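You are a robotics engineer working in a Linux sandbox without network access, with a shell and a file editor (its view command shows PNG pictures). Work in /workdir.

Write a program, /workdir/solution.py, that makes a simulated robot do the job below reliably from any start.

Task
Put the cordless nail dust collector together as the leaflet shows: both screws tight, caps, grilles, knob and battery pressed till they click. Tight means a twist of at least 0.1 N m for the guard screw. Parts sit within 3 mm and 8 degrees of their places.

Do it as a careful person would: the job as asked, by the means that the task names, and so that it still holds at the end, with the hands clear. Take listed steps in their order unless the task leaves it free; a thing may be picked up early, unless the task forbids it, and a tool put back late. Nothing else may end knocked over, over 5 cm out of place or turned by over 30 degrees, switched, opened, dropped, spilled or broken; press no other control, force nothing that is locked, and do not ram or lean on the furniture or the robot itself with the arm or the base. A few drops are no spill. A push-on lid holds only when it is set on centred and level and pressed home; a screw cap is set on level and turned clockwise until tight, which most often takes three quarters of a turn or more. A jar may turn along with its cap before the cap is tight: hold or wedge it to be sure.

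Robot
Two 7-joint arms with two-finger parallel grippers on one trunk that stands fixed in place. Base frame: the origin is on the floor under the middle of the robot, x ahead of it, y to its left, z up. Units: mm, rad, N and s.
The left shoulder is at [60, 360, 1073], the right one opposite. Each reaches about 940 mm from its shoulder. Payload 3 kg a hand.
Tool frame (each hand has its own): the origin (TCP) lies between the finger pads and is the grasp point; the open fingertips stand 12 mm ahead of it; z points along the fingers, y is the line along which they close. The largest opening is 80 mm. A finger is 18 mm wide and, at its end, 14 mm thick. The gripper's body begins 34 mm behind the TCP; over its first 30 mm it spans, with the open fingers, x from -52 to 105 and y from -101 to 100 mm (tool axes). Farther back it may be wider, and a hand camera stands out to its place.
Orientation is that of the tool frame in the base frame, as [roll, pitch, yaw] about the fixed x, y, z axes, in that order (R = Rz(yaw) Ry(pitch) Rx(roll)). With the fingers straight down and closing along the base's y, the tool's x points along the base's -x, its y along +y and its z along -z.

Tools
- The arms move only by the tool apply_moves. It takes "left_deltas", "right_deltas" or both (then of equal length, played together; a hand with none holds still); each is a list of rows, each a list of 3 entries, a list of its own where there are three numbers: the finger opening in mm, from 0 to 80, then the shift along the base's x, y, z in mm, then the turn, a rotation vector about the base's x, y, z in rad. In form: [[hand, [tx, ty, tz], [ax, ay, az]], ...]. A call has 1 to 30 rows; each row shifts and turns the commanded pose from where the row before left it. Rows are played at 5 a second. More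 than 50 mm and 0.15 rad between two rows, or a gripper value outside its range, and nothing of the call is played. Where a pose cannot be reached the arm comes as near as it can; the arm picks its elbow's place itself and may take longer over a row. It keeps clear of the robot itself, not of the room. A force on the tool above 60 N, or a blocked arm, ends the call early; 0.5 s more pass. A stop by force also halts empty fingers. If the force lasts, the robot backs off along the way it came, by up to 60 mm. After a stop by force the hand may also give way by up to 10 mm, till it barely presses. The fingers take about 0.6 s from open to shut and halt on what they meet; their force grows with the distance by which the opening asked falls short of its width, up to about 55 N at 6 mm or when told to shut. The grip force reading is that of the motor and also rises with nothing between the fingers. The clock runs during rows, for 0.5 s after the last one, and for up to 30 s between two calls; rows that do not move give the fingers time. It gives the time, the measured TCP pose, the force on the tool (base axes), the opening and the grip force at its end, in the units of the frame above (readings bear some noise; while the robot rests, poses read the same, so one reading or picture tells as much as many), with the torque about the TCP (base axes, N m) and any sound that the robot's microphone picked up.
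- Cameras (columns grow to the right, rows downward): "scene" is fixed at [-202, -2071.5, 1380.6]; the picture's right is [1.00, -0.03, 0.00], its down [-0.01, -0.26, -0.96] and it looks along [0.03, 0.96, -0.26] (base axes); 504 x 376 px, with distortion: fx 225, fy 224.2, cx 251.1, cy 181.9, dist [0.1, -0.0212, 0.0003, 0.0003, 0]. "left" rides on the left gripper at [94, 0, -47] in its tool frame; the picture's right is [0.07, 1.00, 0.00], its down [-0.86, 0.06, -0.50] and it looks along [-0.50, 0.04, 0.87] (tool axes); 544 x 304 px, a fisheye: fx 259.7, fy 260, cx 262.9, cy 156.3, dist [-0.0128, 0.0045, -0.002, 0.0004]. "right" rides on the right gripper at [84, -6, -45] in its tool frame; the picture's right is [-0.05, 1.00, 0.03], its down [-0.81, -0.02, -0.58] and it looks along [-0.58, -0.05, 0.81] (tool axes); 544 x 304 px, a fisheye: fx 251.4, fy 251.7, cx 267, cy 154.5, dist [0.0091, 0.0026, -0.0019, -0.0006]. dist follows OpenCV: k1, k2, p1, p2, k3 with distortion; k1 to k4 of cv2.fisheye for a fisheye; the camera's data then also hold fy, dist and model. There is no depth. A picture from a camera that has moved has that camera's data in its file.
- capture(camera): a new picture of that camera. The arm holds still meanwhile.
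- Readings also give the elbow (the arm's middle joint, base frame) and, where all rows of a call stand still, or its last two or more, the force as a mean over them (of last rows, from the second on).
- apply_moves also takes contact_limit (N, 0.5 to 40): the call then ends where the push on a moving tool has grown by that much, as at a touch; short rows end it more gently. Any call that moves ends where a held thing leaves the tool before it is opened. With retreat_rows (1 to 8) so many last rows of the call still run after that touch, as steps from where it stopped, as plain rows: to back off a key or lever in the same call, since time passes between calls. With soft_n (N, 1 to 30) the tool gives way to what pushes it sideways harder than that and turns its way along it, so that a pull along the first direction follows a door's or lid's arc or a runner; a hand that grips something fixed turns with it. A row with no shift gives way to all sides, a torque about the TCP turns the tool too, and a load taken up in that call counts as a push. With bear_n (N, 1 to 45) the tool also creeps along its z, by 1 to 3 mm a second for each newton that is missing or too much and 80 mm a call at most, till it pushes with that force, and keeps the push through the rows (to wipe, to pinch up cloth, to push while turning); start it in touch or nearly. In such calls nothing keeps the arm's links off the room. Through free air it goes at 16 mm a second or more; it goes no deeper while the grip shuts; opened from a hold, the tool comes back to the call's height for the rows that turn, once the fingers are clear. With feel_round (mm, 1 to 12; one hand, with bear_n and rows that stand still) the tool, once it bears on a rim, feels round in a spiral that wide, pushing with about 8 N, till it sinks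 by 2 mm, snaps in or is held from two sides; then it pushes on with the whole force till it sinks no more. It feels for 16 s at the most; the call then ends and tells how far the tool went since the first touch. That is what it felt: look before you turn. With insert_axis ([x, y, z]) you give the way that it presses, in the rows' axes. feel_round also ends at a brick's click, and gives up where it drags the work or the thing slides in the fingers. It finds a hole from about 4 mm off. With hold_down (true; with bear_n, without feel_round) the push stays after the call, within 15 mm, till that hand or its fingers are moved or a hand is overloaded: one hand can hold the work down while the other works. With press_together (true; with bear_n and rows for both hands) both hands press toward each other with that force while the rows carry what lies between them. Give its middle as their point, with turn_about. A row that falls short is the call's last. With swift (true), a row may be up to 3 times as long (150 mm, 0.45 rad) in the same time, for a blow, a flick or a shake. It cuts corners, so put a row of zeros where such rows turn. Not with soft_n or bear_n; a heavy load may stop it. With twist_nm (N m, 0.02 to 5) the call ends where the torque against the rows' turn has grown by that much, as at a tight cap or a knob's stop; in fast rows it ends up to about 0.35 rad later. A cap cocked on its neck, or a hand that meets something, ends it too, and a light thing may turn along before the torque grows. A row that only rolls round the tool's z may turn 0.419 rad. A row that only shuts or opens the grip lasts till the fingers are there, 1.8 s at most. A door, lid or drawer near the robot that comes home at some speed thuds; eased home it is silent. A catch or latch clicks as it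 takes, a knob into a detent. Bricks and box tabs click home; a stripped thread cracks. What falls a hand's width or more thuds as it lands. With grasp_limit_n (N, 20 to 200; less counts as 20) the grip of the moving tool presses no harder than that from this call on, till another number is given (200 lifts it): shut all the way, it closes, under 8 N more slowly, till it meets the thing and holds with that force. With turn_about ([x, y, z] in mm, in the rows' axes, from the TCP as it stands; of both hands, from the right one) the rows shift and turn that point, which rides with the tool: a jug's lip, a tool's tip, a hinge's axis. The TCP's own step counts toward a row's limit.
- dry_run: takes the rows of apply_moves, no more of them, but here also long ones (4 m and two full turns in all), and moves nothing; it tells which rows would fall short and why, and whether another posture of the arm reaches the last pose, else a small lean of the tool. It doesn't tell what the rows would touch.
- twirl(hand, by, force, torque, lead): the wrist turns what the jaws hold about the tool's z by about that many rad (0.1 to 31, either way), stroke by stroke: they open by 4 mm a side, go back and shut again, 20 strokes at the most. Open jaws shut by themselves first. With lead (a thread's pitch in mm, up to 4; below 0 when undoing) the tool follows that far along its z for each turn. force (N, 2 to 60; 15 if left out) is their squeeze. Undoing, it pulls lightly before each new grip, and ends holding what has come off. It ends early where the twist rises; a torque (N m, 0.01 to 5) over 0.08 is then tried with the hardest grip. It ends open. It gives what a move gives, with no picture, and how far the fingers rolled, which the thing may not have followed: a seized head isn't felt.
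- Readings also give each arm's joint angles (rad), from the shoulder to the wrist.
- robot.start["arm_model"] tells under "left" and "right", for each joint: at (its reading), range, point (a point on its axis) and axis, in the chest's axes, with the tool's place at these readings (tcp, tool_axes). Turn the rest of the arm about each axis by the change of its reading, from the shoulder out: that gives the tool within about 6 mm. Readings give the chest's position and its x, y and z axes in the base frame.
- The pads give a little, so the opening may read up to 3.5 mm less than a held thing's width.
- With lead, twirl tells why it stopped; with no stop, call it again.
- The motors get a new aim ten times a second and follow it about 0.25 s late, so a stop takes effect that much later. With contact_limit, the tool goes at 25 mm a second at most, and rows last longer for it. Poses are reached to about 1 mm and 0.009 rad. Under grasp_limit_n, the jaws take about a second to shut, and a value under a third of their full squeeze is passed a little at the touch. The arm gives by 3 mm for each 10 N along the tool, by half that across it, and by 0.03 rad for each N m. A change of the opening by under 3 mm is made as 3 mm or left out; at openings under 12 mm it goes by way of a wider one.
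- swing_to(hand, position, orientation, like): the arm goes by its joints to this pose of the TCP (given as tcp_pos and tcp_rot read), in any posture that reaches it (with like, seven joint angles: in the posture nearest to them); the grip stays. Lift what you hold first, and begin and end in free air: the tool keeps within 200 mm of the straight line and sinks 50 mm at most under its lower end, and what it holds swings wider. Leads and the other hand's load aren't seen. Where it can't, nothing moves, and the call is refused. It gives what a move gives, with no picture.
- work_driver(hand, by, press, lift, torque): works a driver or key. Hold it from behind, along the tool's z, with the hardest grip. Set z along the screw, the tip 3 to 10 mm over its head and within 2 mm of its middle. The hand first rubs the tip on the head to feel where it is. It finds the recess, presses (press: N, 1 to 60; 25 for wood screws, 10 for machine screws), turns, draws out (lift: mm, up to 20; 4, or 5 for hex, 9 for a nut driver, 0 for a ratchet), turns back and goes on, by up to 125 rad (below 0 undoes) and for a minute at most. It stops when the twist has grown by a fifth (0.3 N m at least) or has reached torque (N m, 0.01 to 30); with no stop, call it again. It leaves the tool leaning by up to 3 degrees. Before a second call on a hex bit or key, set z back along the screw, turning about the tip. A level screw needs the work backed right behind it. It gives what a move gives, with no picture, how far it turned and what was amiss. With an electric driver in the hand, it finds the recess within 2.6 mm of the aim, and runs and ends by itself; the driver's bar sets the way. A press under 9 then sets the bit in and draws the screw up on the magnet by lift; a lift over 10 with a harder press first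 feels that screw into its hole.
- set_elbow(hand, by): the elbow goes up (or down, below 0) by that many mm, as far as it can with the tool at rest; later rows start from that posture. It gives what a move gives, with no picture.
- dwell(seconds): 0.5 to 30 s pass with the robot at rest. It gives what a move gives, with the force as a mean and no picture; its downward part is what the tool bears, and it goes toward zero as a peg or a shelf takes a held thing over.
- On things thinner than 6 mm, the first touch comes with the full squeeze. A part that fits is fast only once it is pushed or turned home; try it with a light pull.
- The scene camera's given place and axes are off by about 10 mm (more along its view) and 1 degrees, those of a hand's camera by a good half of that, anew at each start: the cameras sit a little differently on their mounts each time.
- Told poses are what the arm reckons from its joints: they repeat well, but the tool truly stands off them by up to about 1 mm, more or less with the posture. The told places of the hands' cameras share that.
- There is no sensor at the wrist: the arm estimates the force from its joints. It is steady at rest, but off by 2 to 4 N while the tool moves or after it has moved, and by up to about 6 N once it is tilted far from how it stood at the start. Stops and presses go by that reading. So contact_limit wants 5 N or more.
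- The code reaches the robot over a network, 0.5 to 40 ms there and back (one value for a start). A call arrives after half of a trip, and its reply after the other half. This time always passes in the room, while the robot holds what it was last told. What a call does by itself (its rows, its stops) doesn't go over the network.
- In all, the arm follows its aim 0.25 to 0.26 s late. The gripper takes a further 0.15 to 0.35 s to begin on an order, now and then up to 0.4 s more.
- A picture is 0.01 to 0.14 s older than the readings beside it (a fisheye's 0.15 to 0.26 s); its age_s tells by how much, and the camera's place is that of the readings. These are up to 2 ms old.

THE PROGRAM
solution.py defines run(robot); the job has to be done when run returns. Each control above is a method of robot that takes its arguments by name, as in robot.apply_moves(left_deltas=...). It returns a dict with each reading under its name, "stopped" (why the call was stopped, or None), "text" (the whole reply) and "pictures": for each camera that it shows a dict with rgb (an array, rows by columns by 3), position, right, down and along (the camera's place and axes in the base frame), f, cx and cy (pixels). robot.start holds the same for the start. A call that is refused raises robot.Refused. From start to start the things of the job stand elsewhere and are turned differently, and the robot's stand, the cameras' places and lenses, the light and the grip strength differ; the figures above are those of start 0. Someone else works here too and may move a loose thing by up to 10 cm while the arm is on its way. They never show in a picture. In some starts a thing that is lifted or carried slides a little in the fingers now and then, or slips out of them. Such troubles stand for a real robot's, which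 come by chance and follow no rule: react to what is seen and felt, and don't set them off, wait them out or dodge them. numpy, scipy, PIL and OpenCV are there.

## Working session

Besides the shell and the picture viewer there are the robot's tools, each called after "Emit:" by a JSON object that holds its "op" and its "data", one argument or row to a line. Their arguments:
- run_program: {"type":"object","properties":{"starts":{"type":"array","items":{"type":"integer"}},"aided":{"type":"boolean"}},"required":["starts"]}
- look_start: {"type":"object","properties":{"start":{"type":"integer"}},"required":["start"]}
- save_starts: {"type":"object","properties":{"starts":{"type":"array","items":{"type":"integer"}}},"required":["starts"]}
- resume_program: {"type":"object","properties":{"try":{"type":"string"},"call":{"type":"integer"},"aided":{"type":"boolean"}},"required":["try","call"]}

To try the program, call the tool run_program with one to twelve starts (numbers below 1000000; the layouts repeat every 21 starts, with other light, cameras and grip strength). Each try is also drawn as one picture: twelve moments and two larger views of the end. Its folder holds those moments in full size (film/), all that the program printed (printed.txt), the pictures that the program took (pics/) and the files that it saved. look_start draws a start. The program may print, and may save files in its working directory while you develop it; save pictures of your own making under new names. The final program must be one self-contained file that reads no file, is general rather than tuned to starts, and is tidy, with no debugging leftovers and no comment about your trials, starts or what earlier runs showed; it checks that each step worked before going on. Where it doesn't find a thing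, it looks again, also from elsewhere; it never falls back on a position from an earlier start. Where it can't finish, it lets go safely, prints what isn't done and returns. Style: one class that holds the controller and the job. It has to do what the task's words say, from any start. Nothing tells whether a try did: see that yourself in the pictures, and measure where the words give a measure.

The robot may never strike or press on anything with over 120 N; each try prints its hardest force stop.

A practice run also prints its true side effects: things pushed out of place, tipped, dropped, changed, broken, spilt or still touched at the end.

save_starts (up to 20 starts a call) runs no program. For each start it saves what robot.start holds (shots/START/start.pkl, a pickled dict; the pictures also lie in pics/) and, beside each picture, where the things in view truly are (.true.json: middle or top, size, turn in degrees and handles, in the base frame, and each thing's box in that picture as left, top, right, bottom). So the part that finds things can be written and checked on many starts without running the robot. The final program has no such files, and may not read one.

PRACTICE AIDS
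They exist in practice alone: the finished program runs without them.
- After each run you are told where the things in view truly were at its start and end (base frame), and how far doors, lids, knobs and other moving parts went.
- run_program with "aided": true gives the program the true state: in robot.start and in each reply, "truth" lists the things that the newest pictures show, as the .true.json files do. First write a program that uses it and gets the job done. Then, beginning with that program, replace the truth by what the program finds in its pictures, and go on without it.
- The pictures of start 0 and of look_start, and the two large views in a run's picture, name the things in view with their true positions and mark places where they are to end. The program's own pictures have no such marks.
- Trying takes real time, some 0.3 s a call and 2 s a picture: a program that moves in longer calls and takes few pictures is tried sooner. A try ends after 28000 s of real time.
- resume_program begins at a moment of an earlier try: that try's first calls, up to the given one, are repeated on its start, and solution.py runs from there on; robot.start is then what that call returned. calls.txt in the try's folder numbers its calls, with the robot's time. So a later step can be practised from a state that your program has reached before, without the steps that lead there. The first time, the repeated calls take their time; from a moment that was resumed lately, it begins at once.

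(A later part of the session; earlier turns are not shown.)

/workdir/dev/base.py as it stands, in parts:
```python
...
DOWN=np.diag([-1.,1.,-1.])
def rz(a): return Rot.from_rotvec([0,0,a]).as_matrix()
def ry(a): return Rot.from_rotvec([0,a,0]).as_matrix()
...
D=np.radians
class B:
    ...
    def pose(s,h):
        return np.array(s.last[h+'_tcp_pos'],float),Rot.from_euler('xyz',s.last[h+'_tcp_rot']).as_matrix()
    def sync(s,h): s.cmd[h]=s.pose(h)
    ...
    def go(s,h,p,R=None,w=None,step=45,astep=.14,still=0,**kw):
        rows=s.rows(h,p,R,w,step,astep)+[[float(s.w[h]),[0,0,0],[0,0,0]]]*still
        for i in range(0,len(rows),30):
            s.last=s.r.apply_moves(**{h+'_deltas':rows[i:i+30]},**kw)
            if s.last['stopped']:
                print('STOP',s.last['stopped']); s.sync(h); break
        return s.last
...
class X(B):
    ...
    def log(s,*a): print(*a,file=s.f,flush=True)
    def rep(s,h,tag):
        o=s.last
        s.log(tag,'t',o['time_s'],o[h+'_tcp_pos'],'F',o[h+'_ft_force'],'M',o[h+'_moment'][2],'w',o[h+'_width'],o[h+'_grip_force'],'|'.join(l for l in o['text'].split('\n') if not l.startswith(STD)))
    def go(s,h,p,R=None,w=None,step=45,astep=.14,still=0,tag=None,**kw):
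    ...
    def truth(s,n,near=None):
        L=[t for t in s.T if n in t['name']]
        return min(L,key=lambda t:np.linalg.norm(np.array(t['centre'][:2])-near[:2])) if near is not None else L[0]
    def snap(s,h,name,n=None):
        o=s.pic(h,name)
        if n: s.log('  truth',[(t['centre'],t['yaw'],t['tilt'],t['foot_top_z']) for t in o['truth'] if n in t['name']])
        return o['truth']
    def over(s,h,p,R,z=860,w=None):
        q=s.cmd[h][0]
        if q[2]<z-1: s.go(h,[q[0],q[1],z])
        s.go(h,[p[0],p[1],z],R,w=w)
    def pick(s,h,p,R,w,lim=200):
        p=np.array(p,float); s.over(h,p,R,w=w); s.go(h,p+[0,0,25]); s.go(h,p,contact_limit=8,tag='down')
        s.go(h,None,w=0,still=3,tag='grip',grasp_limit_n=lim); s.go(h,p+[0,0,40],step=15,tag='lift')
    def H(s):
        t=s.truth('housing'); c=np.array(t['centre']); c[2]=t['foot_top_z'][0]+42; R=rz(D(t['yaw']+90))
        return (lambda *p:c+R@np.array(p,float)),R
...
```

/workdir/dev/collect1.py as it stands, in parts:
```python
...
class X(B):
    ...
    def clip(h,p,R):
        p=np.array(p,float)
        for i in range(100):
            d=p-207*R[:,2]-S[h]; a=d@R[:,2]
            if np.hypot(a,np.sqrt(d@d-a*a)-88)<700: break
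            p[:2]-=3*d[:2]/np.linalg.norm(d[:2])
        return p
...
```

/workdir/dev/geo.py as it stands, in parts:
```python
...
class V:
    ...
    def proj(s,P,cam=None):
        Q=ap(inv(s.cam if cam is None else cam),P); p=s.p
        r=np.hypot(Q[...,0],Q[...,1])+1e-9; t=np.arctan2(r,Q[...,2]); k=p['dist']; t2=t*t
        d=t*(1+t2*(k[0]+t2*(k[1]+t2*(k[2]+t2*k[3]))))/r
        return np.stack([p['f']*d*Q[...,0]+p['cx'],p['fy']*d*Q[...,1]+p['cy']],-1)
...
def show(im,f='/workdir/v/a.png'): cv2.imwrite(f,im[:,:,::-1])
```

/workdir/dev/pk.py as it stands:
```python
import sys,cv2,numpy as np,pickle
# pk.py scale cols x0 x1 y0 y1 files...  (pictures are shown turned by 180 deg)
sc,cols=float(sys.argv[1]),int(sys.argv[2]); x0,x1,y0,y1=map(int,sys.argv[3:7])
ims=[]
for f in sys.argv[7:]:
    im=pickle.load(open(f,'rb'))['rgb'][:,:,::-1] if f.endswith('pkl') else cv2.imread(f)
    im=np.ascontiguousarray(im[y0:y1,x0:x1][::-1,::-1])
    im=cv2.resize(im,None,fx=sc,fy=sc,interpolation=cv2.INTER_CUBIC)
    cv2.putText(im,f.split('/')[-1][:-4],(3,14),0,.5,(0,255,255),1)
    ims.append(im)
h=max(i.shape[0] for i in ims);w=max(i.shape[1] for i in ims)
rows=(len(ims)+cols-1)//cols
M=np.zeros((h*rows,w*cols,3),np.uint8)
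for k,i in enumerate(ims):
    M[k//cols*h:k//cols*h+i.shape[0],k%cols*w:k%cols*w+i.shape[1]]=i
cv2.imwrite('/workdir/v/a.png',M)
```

Emit:
{"op": "resume_program", "data": {
  "try": "013_start18",
  "call": 193,
  "aided": true
}}

```text
start 18: the program ran to its end; ended at 443 s after 77 calls; force stops 1, the hardest at 61 N; side effects: dx knob is still touched; picture: runs/021_start18/film.png
truly, at the start (base frame, mm): fan guard middle [839.0, 240.0, 739.0], turned 74.0 degrees; fan wheel middle [715.0, 333.0, 736.0], turned 141.0 degrees; filter cartridge middle [792.0, -238.0, 737.0], turned 113.0 degrees; fan wheel middle [564.0, 14.0, 736.0], turned 104.0 degrees; filter cartridge middle [787.0, -325.0, 737.0], turned 88.0 degrees; wrist rest middle [632.0, 262.0, 746.0], turned 86.0 degrees; hub cap middle [593.0, -107.0, 732.0], turned 128.0 degrees; filter grille middle [810.0, -431.0, 733.0], turned -13.0 degrees; hub cap middle [584.0, 313.0, 732.0], turned 154.0 degrees; filter grille middle [647.0, -455.0, 733.0], turned 10.0 degrees; speed knob middle [650.0, -343.0, 735.0], turned 99.0 degrees; battery pack middle [721.0, -377.0, 737.0], turned -76.0 degrees; cross screwdriver middle [579.0, -336.0, 743.0], turned -94.0 degrees; dust collector housing middle [720.0, -55.0, 754.0], turned -94.0 degrees; dust collector board middle [715.0, -55.0, 729.0], turned -94.0 degrees
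truly, at the end (base frame, mm): fan guard middle [723.0, -55.0, 781.0], turned 86.0 degrees; fan wheel middle [727.0, -14.0, 748.0], turned 141.0 degrees; filter cartridge middle [792.0, -238.0, 737.0], turned 113.0 degrees; filter cartridge middle [787.0, -325.0, 737.0], turned 88.0 degrees; wrist rest middle [633.0, 262.0, 746.0], turned 86.0 degrees; filter grille middle [810.0, -431.0, 733.0], turned -13.0 degrees; hub cap middle [727.0, -15.0, 764.0], turned 155.0 degrees; filter grille middle [647.0, -455.0, 733.0], turned 10.0 degrees; speed knob middle [793.0, 9.0, 780.0], turned 126.0 degrees; battery pack middle [721.0, -377.0, 737.0], turned -76.0 degrees; dust collector housing middle [718.0, -55.0, 754.0], turned -94.0 degrees; dust collector board middle [715.0, -55.0, 729.0], turned -94.0 degrees; dust collector leaflet middle [1032.0, 18.0, 848.0], turned -101.0 degrees; cross screwdriver middle [573.0, -330.0, 743.0], turned -97.0 degrees; practice hand stand middle [744.0, -57.0, 407.0], turned -94.0 degrees; practice hand board middle [739.0, -56.0, 391.0], turned -94.0 degrees
```

```bash
cd /workdir; cat > dev/lg.sh <<'EOF'
sed 's/left_mean force[^|]*|right_mean force[^|]*//; s/stopped in row .* hand): the force on the tool changed.*/STOPF/; s/stopped in row \(.\) (right hand): the torque.*/STOPT\1/; s/; the commanded pose.*//; s/\.0\b//g; s/stops so far[^|]*//' $1
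EOF
sh dev/lg.sh runs/021_start18/log.txt | grep -v -e '^lift' -e '^down' | cut -c1-280
```

```text
grip t 357.7 [583.3, -272.3, 743.4] F [2.4, 3, -1] M -0.04 w 33.2 37.8 
touch5 t 365.6 [720.9, -149.2, 938.7] F [2.8, 0.4, 0.6] M 0.08 w 33.2 38 STOPF
touch-5 t 368.6 [711.6, -148.2, 938.5] F [4.5, -0.3, -0.1] M 0.23 w 33.2 38.2 STOPF
touch t 371.6 [715.8, -149.1, 938.6] F [3.4, 1.4, 1.8] M 0.25 w 33.2 37.9 STOPF
F15 yaw -1.45 t 372.9 [716.3, -148.8, 938.5] F [-0.5, -0.5, 13.1] M 0.02 w 33.2 38.3 
    [([716, -149, 770], -94, 0), ([718, -55, 754], -94, 0)]
F15 yaw -1.85 t 374.3 [716.1, -148.9, 938.5] F [1.6, 2.1, 13.2] M -0.1 w 33.2 37.4 
    [([716, -149, 770], -94, 0), ([718, -55, 754], -94, 0)]
F15 yaw -2.25 t 375.6 [715.8, -149.2, 938.6] F [-0.1, 2.7, 11.1] M -0.23 w 33.2 38.2 
    [([716, -149, 770], -94, 0), ([718, -55, 754], -94, 0)]
F15 yaw -2.65 t 377 [715.9, -148.2, 938.8] F [-0.3, 2.2, 11.5] M -0.25 w 33.2 38.3 
    [([716, -149, 770], -94, 0), ([718, -55, 754], -94, 0)]
F15 yaw -2.92 t 378.2 [710, -145.1, 936.7] F [0.1, 4, 0.8] M -0.37 w 32.7 38.1 |stopped in row 4 (right hand): the force on the tool passed its limit at 61 N (the readings are from after the stop)
    [([716, -149, 770], -94, 0), ([718, -55, 754], -94, 0)]
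touch t 383.7 [714.9, -148.4, 935.9] F [2.7, 0.1, 2.2] M 0.22 w 32.4 38.3 |STOPF
F25 yaw -1.47 t 385.1 [715.9, -149.9, 935] F [-0.3, -1.7, 21.3] M 0.16 w 31.9 38.3 
    [([716, -149, 770], -94, 0), ([718, -55, 754], -94, 0)]
F25 yaw -1.89 t 386.6 [714.6, -150, 934.7] F [-2.9, -1.1, 22.5] M 0.07 w 32.1 38.3 
    [([716, -149, 770], -94, 0), ([718, -55, 754], -94, 0)]
F25 yaw -2.29 t 387.9 [714.3, -148.7, 934.8] F [-5.2, -0.3, 23.2] M -0.06 w 32.4 38.4 
    [([716, -149, 770], -94, 0), ([718, -55, 754], -94, 0)]
F25 yaw -2.69 t 389.3 [713.7, -146.8, 934.7] F [-4.8, 2, 21.2] M -0.17 w 32.4 38 
    [([716, -149, 770], -94, 0), ([718, -55, 754], -94, 0)]
F25 yaw -3.10 t 390.7 [713.3, -146.4, 934.5] F [-3.3, 2.7, 14.1] M -0.21 w 32.4 38 
    [([716, -149, 770], -94, 0), ([718, -55, 754], -94, 0)]
touch t 396.9 [716.5, -148.8, 935.1] F [1.2, 2.7, 1.1] M 0.19 w 32.4 38.1 |STOPF
F35 yaw -1.48 t 398.3 [718.8, -152.5, 934.1] F [-0.5, -3.3, 32.8] M 0.14 w 32.7 38.2 
    [([716, -149, 770], -94, 0), ([718, -55, 754], -94, 0)]
F35 yaw -1.89 t 399.6 [717.7, -151.8, 934.1] F [-2.1, -2.7, 32.8] M -0.17 w 33.2 38 
    [([716, -149, 770], -94, 0), ([718, -55, 754], -94, 0)]
F35 yaw -2.28 t 401 [717.3, -149.8, 933.8] F [0.4, -0.3, 32.4] M -0.14 w 33.5 38.1 
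    [([716, -149, 770], -94, 0), ([718, -55, 754], -94, 0)]
F35 yaw -2.67 t 402.4 [717.4, -149.1, 933.7] F [2, 1.5, 29.8] M -0.34 w 33.2 38.1 
    [([716, -149, 770], -94, 0), ([718, -55, 754], -94, 0)]
F35 yaw -3.08 t 403.7 [717.5, -149, 933.2] F [2.6, -0.1, 30.4] M -0.1 w 32.7 38.1 
    [([716, -149, 770], -94, 0), ([718, -55, 754], -94, 0)]
lay t 412.4 [584.1, -270.9, 742.9] F [0.2, 1.5, -3.4] M -0.01 w 32.7 37.9 |STOPF
  truth [([573, -330, 743], -97, 22, [722, 764])]
grip t 422.3 [650, -343.3, 745] F [1.1, 0.1, 0.7] M 0 w 24.8 38.5 |
z11 t 428.5 [791.4, 10.1, 798.8] F [1.1, 2.4, -0.2] M -0.23 w 24.8 38.1 
z9 t 429.2 [791.4, 9.9, 796.8] F [1.6, 1, 0.4] M -0.14 w 24.8 38.6 
z7 t 429.9 [791.5, 9.8, 794.9] F [1.9, 1, 0.8] M -0.14 w 24.8 38.4 
z5 t 430.7 [791.6, 9.8, 792.8] F [0.4, 0.4, 0.7] M -0.06 w 24.8 37.7 
z3 t 431.4 [791.7, 10, 792.3] F [0.5, 1.1, 2.1] M -0.12 w 24.8 37.7 
z1 t 432.1 [791.3, 9.9, 792.1] F [0, 1.9, 4.9] M -0.13 w 24.8 37.7 
z-1 t 432.9 [791.4, 10.1, 792] F [-2.6, -0.7, 8] M -0.12 w 24.8 37.9 
    [([793, 9, 780], 125, 1)]
pull3 t 433.6 [791.4, 10.1, 792.1] F [0.3, 0.6, 2.3] M -0.11 w 24.8 38.6 
pull5 t 434.3 [791, 9.8, 792.5] F [1.2, 2.3, -0.9] M -0.17 w 24.8 38.4 
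pull7 t 435 [791.2, 9.6, 795] F [1.3, 1, -1.8] M -0.08 w 24.8 38.2 
pull9 t 435.7 [791.4, 9.8, 797.2] F [1.4, 1.1, -0.8] M -0.1 w 24.8 37.9 
pull12 t 436.5 [791.1, 10, 799.7] F [1.5, 0.8, -1.5] M -0.19 w 24.8 38.1 
    [([792, 9, 787], 125, 1), ([718, -55, 754], -94, 0)]
feel t 443.1 [791.9, 9.9, 791.5] F [-2.4, -0.7, 3.5] M -0.04 w 24.8 37.7 |the right tool went since the first touch: [0.4, 0.2, -0.5]||stopped in row 6 (right hand): it sank and bears again, or is held from two sides
    [([793, 9, 780], 126, 0), ([718, -55, 754], -94, 0)]
```

```bash
cd /workdir; cp dev/base.py solution.py; cat >> solution.py <<'EOF'
def run(robot):
    b=X(robot); h='right'; Z=np.array([0,0,1.]); O=[0,0,0]; b.w[h]=17
    RH=rz(D(-4.3)); H=lambda *p:np.array([718,-55,769.])+RH@np.array(p,float); zb=727
    def tr(*n): b.log('   ',[(t['centre'],t['yaw'],t['tilt']) for t in b.last['truth'] if any(m in t['name'] for m in n) and t['centre'][2]>750])
    def mv(rows,**k): b.last=robot.apply_moves(right_deltas=rows,**k); return b.last
    mv([[17,O,[0,0,-.4]]]*2); mv([[0,O,O]],grasp_limit_n=200)
    for i in range(4): mv([[0,O,[0,0,.1]]]*3); tr('guard screw')
    mv([[17,O,O]]); b.sync(h)
    b.go(h,b.cmd[h][0]+Z*60); b.sync(h); b.go(h,None,DOWN)
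    ax=rz(D(-94))@[1,0,0]; c=np.array([579,-336,743.])-ax*64; Rp=rz(D(86))@ry(D(30))@DOWN
    b.over(h,c,Rp,w=56); b.go(h,c+Z*25); b.go(h,c,contact_limit=8); b.go(h,None,w=0,still=3,tag='grip',grasp_limit_n=200); b.go(h,c+Z*60,step=20)
    b.go(h,[c[0],c[1],900]); R0=rz(D(150))@ry(D(-60))@DOWN; b.go(h,[680,-250,980],rz(D(100))@ry(D(-60))@DOWN)
    s=H(5,-94,9+166); R0=rz(D(135))@ry(D(-60))@DOWN
    b.go('left',[560,40,900],rz(D(-50))@ry(D(-15))@DOWN); b.go('left',[625,-30,830],step=20)
    for F in(10,25):
        b.go(h,s+Z*3,R0,still=1); b.snap('left','a%d'%F); b.go(h,s-Z*12,contact_limit=6,tag='touch'); b.snap('left','b%d'%F)
        for i in range(6):
            mv([[0,O,[0,0,-.1]]]*3,twist_nm=.5,bear_n=F,insert_axis=[0,0,-1]); b.rep(h,'F%d yaw %.2f'%(F,b.last['right_tcp_rot'][2])); tr('guard screw','housing')
            if 'limit' in b.last['text']: break
        b.snap('left','c%d'%F); b.sync(h); b.go(h,b.cmd[h][0]+Z*20); b.sync(h)
    b.go('left',[500,150,950])
    b.go(h,[680,-250,980],rz(D(60))@ry(D(-60))@DOWN); b.go(h,[c[0],c[1],900],Rp); b.go(h,c+Z*20); b.go(h,c-Z*5,contact_limit=6,tag='lay'); b.go(h,None,w=56); b.go(h,c+Z*80); b.sync(h); b.snap(h,'d3','driver')
    b.pick(h,[650,-343,746],ry(D(-10))@DOWN,45); R=rz(D(85))@ry(D(-10))@DOWN; p=H(69,70,19); b.sync(h); b.over(h,p,R,z=850); T=b.snap(h,'k'); off=np.array([t for t in T if 'knob' in t['name']][0]['centre'])-b.pose(h)[0]; off[2]=0; p=p-off
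    b.go(h,p+Z*14); b.sync(h); b.go(h,p+Z*4,step=3,tag='on')
    for k in range(3):
        b.go(h,p-Z*3)
        for i in range(3): b.go(h,None,rz(D(-42))@b.cmd[h][1],astep=.1,tag='turn'); tr('knob')
        b.go(h,p+Z*4); b.go(h,None,w=36,still=2); b.go(h,None,R); b.go(h,None,w=0,still=3)
EOF
```

```text
(no output)
```

Emit:
{"op": "resume_program", "data": {
  "try": "013_start18",
  "call": 193,
  "aided": true
}}

```text
start 18: the program ran to its end; ended at 474 s after 86 calls; force stops 0; side effects: dx case is still touched; dx knob is still touched; picture: runs/022_start18/film.png
truly, at the start (base frame, mm): fan guard middle [839.0, 240.0, 739.0], turned 74.0 degrees; fan wheel middle [715.0, 333.0, 736.0], turned 141.0 degrees; filter cartridge middle [792.0, -238.0, 737.0], turned 113.0 degrees; fan wheel middle [564.0, 14.0, 736.0], turned 104.0 degrees; filter cartridge middle [787.0, -325.0, 737.0], turned 88.0 degrees; wrist rest middle [632.0, 262.0, 746.0], turned 86.0 degrees; hub cap middle [593.0, -107.0, 732.0], turned 128.0 degrees; filter grille middle [810.0, -431.0, 733.0], turned -13.0 degrees; hub cap middle [584.0, 313.0, 732.0], turned 154.0 degrees; filter grille middle [647.0, -455.0, 733.0], turned 10.0 degrees; speed knob middle [650.0, -343.0, 735.0], turned 99.0 degrees; battery pack middle [721.0, -377.0, 737.0], turned -76.0 degrees; cross screwdriver middle [579.0, -336.0, 743.0], turned -94.0 degrees; dust collector housing middle [720.0, -55.0, 754.0], turned -94.0 degrees; dust collector board middle [715.0, -55.0, 729.0], turned -94.0 degrees
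truly, at the end (base frame, mm): fan guard middle [710.0, -72.0, 781.0], turned 86.0 degrees; fan wheel middle [713.0, -31.0, 748.0], turned 141.0 degrees; filter cartridge middle [792.0, -238.0, 737.0], turned 113.0 degrees; filter cartridge middle [786.0, -326.0, 737.0], turned 88.0 degrees; wrist rest middle [632.0, 262.0, 746.0], turned 86.0 degrees; hub cap middle [707.0, -113.0, 763.0], turned 127.0 degrees; filter grille middle [810.0, -432.0, 733.0], turned -13.0 degrees; hub cap middle [713.0, -31.0, 764.0], turned 154.0 degrees; filter grille middle [647.0, -456.0, 733.0], turned 10.0 degrees; speed knob middle [780.0, -8.0, 780.0], turned 98.0 degrees; battery pack middle [721.0, -377.0, 737.0], turned -76.0 degrees; dust collector board middle [714.0, -55.0, 729.0], turned -94.0 degrees; dust collector housing middle [705.0, -72.0, 754.0], turned -94.0 degrees; dust collector leaflet middle [1032.0, 18.0, 848.0], turned -101.0 degrees; practice hand stand middle [744.0, -57.0, 407.0], turned -94.0 degrees; cross screwdriver middle [578.0, -337.0, 743.0], turned -96.0 degrees
```

```bash
cd /workdir; sh dev/lg.sh runs/022_start18/log.txt | grep -v -e '^lift' -e '^down' | cut -c1-180; cat > /tmp/a.py <<'EOF'
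import sys; sys.path.insert(0,'dev')
from geo import *
r=[]
for f in('a10','b10','c10','a25','c25'):
    v=V(f'runs/022_start18/{f}.pkl'); u=np.maximum(v.proj(np.array([716,-149,783.])).astype(int),28); r.append(cv2.resize((255*(v.rgb[u[1]-28:u[1]+28,u[0]-28:u[0]+28][::-1,::-1]/255)**.7).astype(np.uint8),(280,280),interpolation=cv2.INTER_CUBIC))
show(np.hstack(r))
EOF
python /tmp/a.py
```

```text
    [([716, -149, 770], -93, 0)]
    [([716, -149, 770], -92, 0)]
    [([716, -149, 770], -89, 0)]
    [([716, -149, 770], -88, 0)]
grip t 366.3 [584.6, -271.9, 743.2] F [1.4, 1.3, 0.1] M 0.08 w 33.5 37.1 
touch t 380.2 [717.2, -149.8, 939.1] F [1.3, 3, 1.1] M 0.29 w 33.5 37.3 STOPF
F10 yaw -1.07 t 381.4 [717, -149.8, 939] F [1.7, -0.2, 10.4] M -0.1 w 33.5 37.6 
    [([716, -149, 770], -88, 0), ([718, -55, 754], -94, 0)]
F10 yaw -1.38 t 382.5 [716.8, -150.2, 939] F [2.6, 0.8, 7.5] M 0.11 w 33.5 37.7 
    [([716, -149, 770], -88, 0), ([718, -55, 754], -94, 0)]
F10 yaw -1.69 t 383.6 [716.4, -149.7, 939] F [1, -0.1, 8.9] M 0.03 w 33.5 37.5 
    [([716, -149, 770], -88, 0), ([718, -55, 754], -94, 0)]
F10 yaw -1.98 t 384.7 [716.1, -149.5, 939] F [1.4, 1.1, 6.4] M -0.12 w 33.5 37.7 
    [([716, -149, 770], -88, 0), ([718, -55, 754], -94, 0)]
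F10 yaw -2.29 t 385.9 [716.7, -150.1, 939] F [1.3, 1.4, 5.6] M -0.24 w 33.5 38 
    [([716, -149, 770], -88, 0), ([718, -55, 754], -94, 0)]
F10 yaw -2.59 t 387 [716.2, -150.2, 939.1] F [1.8, 2.7, 7.9] M -0.31 w 33.5 37.3 
    [([716, -149, 770], -88, 0), ([718, -55, 754], -94, 0)]
touch t 392.5 [715.4, -148.7, 939] F [3.7, 2.2, 1.1] M 0.15 w 33.5 37.3 STOPF
F25 yaw -1.09 t 394.1 [716.4, -148, 938.7] F [-1.1, 0.7, 23] M -0.01 w 33.5 37.4 
    [([716, -149, 770], -88, 0), ([718, -55, 754], -94, 0)]
F25 yaw -1.41 t 395.2 [716, -147.8, 938.6] F [-0.2, 1, 25] M 0.21 w 33.5 37.8 
    [([716, -149, 770], -88, 0), ([718, -55, 754], -94, 0)]
F25 yaw -1.71 t 396.3 [715.2, -148.1, 938.9] F [-1.4, 3.7, 23.4] M -0.04 w 33.5 37.8 
    [([716, -149, 770], -88, 0), ([718, -55, 754], -94, 0)]
F25 yaw -2.00 t 397.4 [714.5, -147.4, 939] F [-0.5, 3.6, 21.4] M -0.13 w 33.5 37.4 
    [([716, -149, 770], -88, 0), ([718, -55, 754], -94, 0)]
F25 yaw -2.30 t 398.6 [714.6, -147.2, 939] F [0.9, 2.6, 24.6] M -0.29 w 33.5 38.3 
    [([716, -149, 770], -88, 0), ([718, -55, 754], -94, 0)]
F25 yaw -2.60 t 399.7 [715.4, -147.4, 939] F [-0.6, 2, 19.3] M -0.17 w 33.5 36.9 
    [([716, -149, 770], -88, 0), ([718, -55, 754], -94, 0)]
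lay t 410.1 [584.5, -272.3, 742.8] F [1.4, 1.7, -1.1] M -0.11 w 33.5 37.4 STOPF
  truth [([579, -336, 743], -96, 0, [727, 758])]
grip t 420.2 [650.7, -342.1, 746.4] F [0.9, 1.1, -0.1] M -0.25 w 24.8 38.1 
on t 427.6 [792, 10.3, 793.3] F [2.8, -0.9, 3.4] M -0.08 w 24.8 38 
turn t 430.4 [792.8, 10.4, 790.5] F [-0.1, -1.5, 9.9] M -0.22 w 24.8 38.4 
    [([793, 9, 780], 143, 0)]
turn t 432.6 [792.8, 10.4, 790.5] F [-3.8, -1.4, 8.4] M -0.17 w 24.8 37.9 
    [([793, 9, 780], 101, 0)]
turn t 435 [791.8, 10, 790.7] F [13.5, 6.3, 3.8] M -0.12 w 24.8 37.8 
    [([792, 9, 780], 62, 1)]
STOP t 435.7 [791.8, 10, 790.7] F [12.5, 6.3, 4] M -0.11 w 24.8 37.3 right hand out of reach, approached as far as the arm can: row 1 (row 1: the arm is stretched; short by 7 mm an
turn t 446.1 [793.7, 12.8, 789.6] F [16, 11.9, 8.3] M -0.15 w 24.6 38.1 
    [([790, 8, 780], 25, 6)]
turn t 448.2 [795.3, 9.1, 789.6] F [14.4, 3.9, 10.3] M -0.08 w 24.3 38 
    [([790, 8, 780], -17, 5)]
turn t 450.4 [794.2, 5.4, 789.5] F [20.9, 1.5, 8.5] M -0.31 w 24.3 37.8 right hand out of reach, approached as far as the arm can: row 8 (row 8: the arm is stretched; short by 2 mm
    [([790, 8, 780], -54, 4)]
turn t 461.4 [787.5, 17.9, 783.9] F [16.9, 12.8, 7.4] M -0.02 w 0 30.1 
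    [([776, -2, 780], -133, 1)]
turn t 463.6 [792.3, 10.2, 785.9] F [26.3, 2.9, 9.8] M -0.09 w 0 29.9 
    [([772, -1, 780], -156, 5)]
turn t 465.7 [788.2, 3.4, 784.6] F [26.2, -9.8, 9.1] M -0.03 w 0 30 
    [([764, 6, 780], 176, 3)]
```

View /workdir/v/a.png

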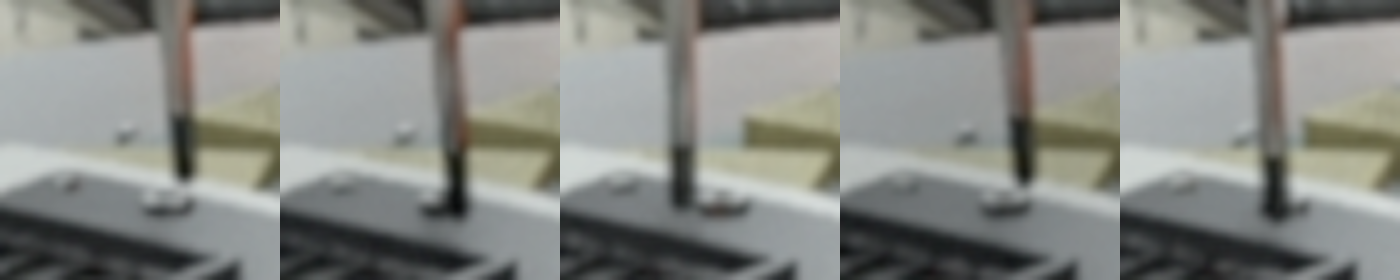

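```bash
cd /workdir
cp dev/base.py solution.py; cat >> solution.py <<'EOF'
def run(robot):
    b=X(robot); h='right'; Z=np.array([0,0,1.]); O=[0,0,0]
    H,RH=b.H(); zb=H(0,0,-42)[2]; hy=b.truth('housing')['yaw']
    def tr(*n): b.log('   ',[(t['centre'],t['yaw'],t['tilt']) for t in b.last['truth'] if any(m in t['name'] for m in n)])
    def push(F):
        r=b.pose(h)[0]-[60,-360,0]; r[2]=0; r/=np.linalg.norm(r); d=Z+.19*r
        for i in range(9):
            b.go(h,b.cmd[h][0]-d*5,tag='push'); ok='heard' in b.last['text']
            if ok or b.last['right_ft_force'][2]>F: break
        tr('knob'); b.go(h,b.cmd[h][0]+d*max(0,b.last['right_ft_force'][2]/1.5)); return ok
    k=b.truth('knob'); c=np.array(k['centre']); c[2]=zb+19
    turn=(hy-k['yaw']+180)%360-180; y0=np.clip(45-turn/2,-45,135); b.log('H',H(69,70,0),hy,turn)
    b.pick(h,c,rz(D(y0))@DOWN,45); b.go(h,[c[0],c[1],900],DOWN); b.go('left',[520,200,950],rz(D(-90))@ry(D(-50))@DOWN); b.go(h,[520,-60,950],rz(D(90))@ry(D(-90))@DOWN); b.go(h,[520,40,870]); b.go('left',[520,130,950],still=1); b.snap('left','under')
    b.go('left',[500,250,980]); b.go(h,[560,-100,950],rz(D(45))@DOWN)
    R=rz(D(y0+turn+50))@DOWN; p=H(69,70,19); b.over(h,p,R,z=850); T=b.snap(h,'k'); off=np.array([t for t in T if 'knob' in t['name']][0]['centre'])-b.pose(h)[0]; off[2]=0; p=p-off
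    b.go(h,p+Z*14); b.go(h,p-Z*6,contact_limit=7,tag='on')
    if push(26): return
    b.go(h,None,rz(D(y0+turn))@DOWN,tag='nominal')
    if push(26): return
    b.go(h,None,w=40); b.go(h,b.cmd[h][0]+Z*25); b.sync(h); b.go(h,H(69,70,38),w=0,still=3); b.go(h,H(69,70,20),contact_limit=7,tag='top'); push(48)
EOF
```

```text
(no output)
```

Emit:
{"op": "run_program", "data": {
  "starts": [0,9],
  "aided": true
}}

```text
start 0: the program ran to its end; ended at 50 s after 39 calls; force stops 0; side effects: the hand isn't clear of dx knob; picture: runs/023_start0/film.png
truly, at the start (base frame, mm): fan guard middle [845.0, 91.0, 743.0], turned -101.0 degrees; fan wheel middle [699.0, 218.0, 740.0], turned 81.0 degrees; filter cartridge middle [785.0, -404.0, 741.0], turned -28.0 degrees; fan wheel middle [740.0, 46.0, 740.0], turned 20.0 degrees; filter cartridge middle [693.0, -510.0, 741.0], turned 131.0 degrees; wrist rest middle [561.0, 174.0, 736.0], turned -99.0 degrees; hub cap middle [604.0, 52.0, 736.0], turned 11.0 degrees; filter grille middle [790.0, -662.0, 735.0], turned -99.0 degrees; hub cap middle [590.0, -63.0, 736.0], turned 50.0 degrees; guard screw middle [776.0, -599.0, 735.0], turned -29.0 degrees; filter grille middle [694.0, -634.0, 736.0], turned -125.0 degrees; speed knob middle [760.0, -548.0, 739.0], turned 26.0 degrees; battery pack middle [573.0, -247.0, 741.0], turned 74.0 degrees; cross screwdriver middle [589.0, -491.0, 746.0], turned -94.0 degrees; dust collector housing middle [730.0, -210.0, 757.0], turned -94.0 degrees; dust collector board middle [725.0, -210.0, 733.0], turned -94.0 degrees
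truly, at the end (base frame, mm): fan guard middle [845.0, 91.0, 743.0], turned -101.0 degrees; filter cartridge middle [785.0, -404.0, 741.0], turned -28.0 degrees; fan wheel middle [740.0, 46.0, 740.0], turned 20.0 degrees; filter cartridge middle [693.0, -510.0, 741.0], turned 131.0 degrees; wrist rest middle [561.0, 174.0, 736.0], turned -99.0 degrees; hub cap middle [604.0, 52.0, 736.0], turned 11.0 degrees; filter grille middle [790.0, -662.0, 735.0], turned -99.0 degrees; hub cap middle [590.0, -63.0, 736.0], turned 50.0 degrees; guard screw middle [776.0, -599.0, 735.0], turned -29.0 degrees; filter grille middle [694.0, -634.0, 736.0], turned -125.0 degrees; speed knob middle [804.0, -145.0, 782.0], turned -94.0 degrees; battery pack middle [573.0, -247.0, 741.0], turned 74.0 degrees; dust collector housing middle [730.0, -210.0, 757.0], turned -94.0 degrees; dust collector board middle [725.0, -210.0, 733.0], turned -94.0 degrees; dust collector leaflet middle [1001.0, -230.0, 851.0], turned -94.0 degrees; cross screwdriver middle [589.0, -491.0, 746.0], turned -94.0 degrees

start 9: the program ran to its end; ended at 52 s after 48 calls; force stops 1, the hardest at 131 N; side effects: none; picture: runs/023_start9/film.png
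truly, at the start (base frame, mm): fan guard middle [807.0, 122.0, 743.0], turned -90.0 degrees; fan wheel middle [703.0, 270.0, 740.0], turned 74.0 degrees; filter cartridge middle [859.0, -461.0, 741.0], turned 149.0 degrees; fan wheel middle [691.0, 91.0, 740.0], turned 136.0 degrees; filter cartridge middle [733.0, -447.0, 741.0], turned -17.0 degrees; wrist rest middle [569.0, 173.0, 747.0], turned 71.0 degrees; hub cap middle [646.0, 43.0, 736.0], turned 74.0 degrees; filter grille middle [820.0, -599.0, 737.0], turned 34.0 degrees; hub cap middle [592.0, 37.0, 736.0], turned 137.0 degrees; guard screw middle [683.0, -453.0, 735.0], turned -56.0 degrees; filter grille middle [714.0, -605.0, 736.0], turned 126.0 degrees; speed knob middle [596.0, -138.0, 739.0], turned -24.0 degrees; battery pack middle [586.0, -262.0, 741.0], turned 177.0 degrees; cross screwdriver middle [597.0, -449.0, 747.0], turned -91.0 degrees; dust collector housing middle [719.0, -161.0, 758.0], turned -91.0 degrees; dust collector board middle [714.0, -161.0, 733.0], turned -91.0 degrees
truly, at the end (base frame, mm): fan guard middle [807.0, 122.0, 743.0], turned -90.0 degrees; filter cartridge middle [859.0, -461.0, 741.0], turned 149.0 degrees; fan wheel middle [691.0, 91.0, 740.0], turned 136.0 degrees; filter cartridge middle [733.0, -447.0, 741.0], turned -17.0 degrees; wrist rest middle [569.0, 173.0, 747.0], turned 71.0 degrees; hub cap middle [646.0, 43.0, 736.0], turned 74.0 degrees; filter grille middle [820.0, -599.0, 737.0], turned 34.0 degrees; hub cap middle [592.0, 37.0, 736.0], turned 137.0 degrees; filter grille middle [715.0, -606.0, 736.0], turned 125.0 degrees; speed knob middle [582.0, -191.0, 739.0], turned -38.0 degrees; battery pack middle [586.0, -262.0, 741.0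], turned 177.0 degrees; dust collector housing middle [719.0, -161.0, 758.0], turned -91.0 degrees; dust collector board middle [714.0, -161.0, 733.0], turned -91.0 degrees; dust collector leaflet middle [1023.0, -71.0, 852.0], turned -90.0 degrees; cross screwdriver middle [597.0, -449.0, 747.0], turned -91.0 degrees; practice hand board middle [739.0, -161.0, 394.0], turned -91.0 degrees
```

```bash
cd /workdir; sh dev/lg.sh runs/023_start0/log.txt | cut -c1-200; sh dev/lg.sh runs/023_start9/log.txt | head -6| cut -c1-280;  python dev/pk.py 1.5 2 0 544 0 304 runs/023_start0/{under,k}.pkl
```

```text
H [ 803.71487263 -144.98371317  773.        ] -94 -120
down t 5.8 [759.3, -547.4, 749.4] F [-0.7, 0.9, 1.9] M 0.01 w 45 0 
grip t 7.6 [759.3, -547.3, 749.5] F [-0.6, 0.8, 1.8] M 0.01 w 24.6 55 
lift t 8.7 [758.8, -547.1, 788.6] F [0.9, -0.4, 0.9] M -0.03 w 24.6 55.1 
on t 29.6 [804.7, -144.8, 793.5] F [-0.8, 0, 1.3] M 0.06 w 24.6 54.9 STOPF
push t 30.4 [804.7, -144.8, 793.4] F [-1.9, -0.8, 8.4] M 0.06 w 24.6 55 
push t 31.1 [804.7, -144.8, 793.4] F [-3, -1.7, 15.9] M 0.06 w 24.6 54.9 
push t 31.8 [804.8, -144.9, 793.3] F [-3.7, -1.1, 23] M 0.06 w 24.6 54.5 
push t 32.6 [804.7, -144.9, 793.3] F [-5.4, -2.3, 30.9] M 0.06 w 24.6 55.2 
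    [([804, -145, 783], -44, 1)]
nominal t 35.4 [804.9, -145.5, 794] F [1.2, -4.1, -0.8] M 0.01 w 24.6 54.9 
push t 36.1 [804.9, -145.5, 793.6] F [0.4, -4.6, 4.7] M 0.03 w 24.6 54.7 
push t 36.9 [804.8, -145.5, 793.6] F [-1, -3.3, 11.7] M 0.02 w 24.6 54.8 
push t 37.6 [804.8, -145.6, 793.5] F [-2.1, -4.3, 19.2] M 0.03 w 24.6 54.6 
push t 38.4 [804.8, -145.6, 793.5] F [-2.4, -5.2, 26.5] M -0.01 w 24.6 54.9 
    [([804, -145, 783], -94, 1)]
top t 44.2 [803.9, -145, 803.1] F [1.1, -0.5, 2.3] M 0.09 w 0 41.9 STOPF
push t 45 [803.9, -144.9, 803.1] F [-0.5, -1.6, 9.1] M 0.07 w 0 42 
push t 45.7 [803.9, -145, 803] F [-1.2, -1.1, 16.1] M 0.08 w 0 41.8 
push t 46.4 [803.8, -145, 802.9] F [-2.2, -1.9, 23.3] M 0.07 w 0 42.3 
push t 47.2 [803.8, -145, 802.8] F [-3.9, -3, 30.7] M 0.07 w 0 42 
push t 47.9 [803.7, -145, 802.7] F [-5.3, -2.5, 38.1] M 0.07 w 0 42.6 
push t 48.6 [803.4, -145.2, 801.5] F [-8.3, -4.3, 45.9] M 0.08 w 0 42.7 heard: snap
    [([804, -145, 782], -94, 0)]
H [789.21115942 -92.21487738 773.        ] -91 -67
STOP t 3.7 [597.6, -138.4, 785.9] F [0.5, 0.7, 0] M -0.05 w 45 0 |stopped in row 2 (right hand): the force on the tool passed its limit at 131 N (the readings are from after the stop)
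down t 4.7 [597.6, -138.5, 785.4] F [0.5, 0.1, 0.5] M -0.07 w 45 0 |STOPF
grip t 6.6 [596.8, -138.3, 785.4] F [1, 0.8, -0.2] M -0.1 w 0 44.8 |
lift t 7.3 [595.7, -138.2, 789.3] F [-0.5, 0.9, -1.1] M -0.1 w 0 44.9 
STOP t 25.8 [815.1, -79.8, 843.5] F [0.3, -0.1, 0] M -0.04 w 0 44.8 right hand out of reach, approached as far as the arm can: row 1 (row 1: the arm is stretched; short by 9 mm and 0 rad)|
```

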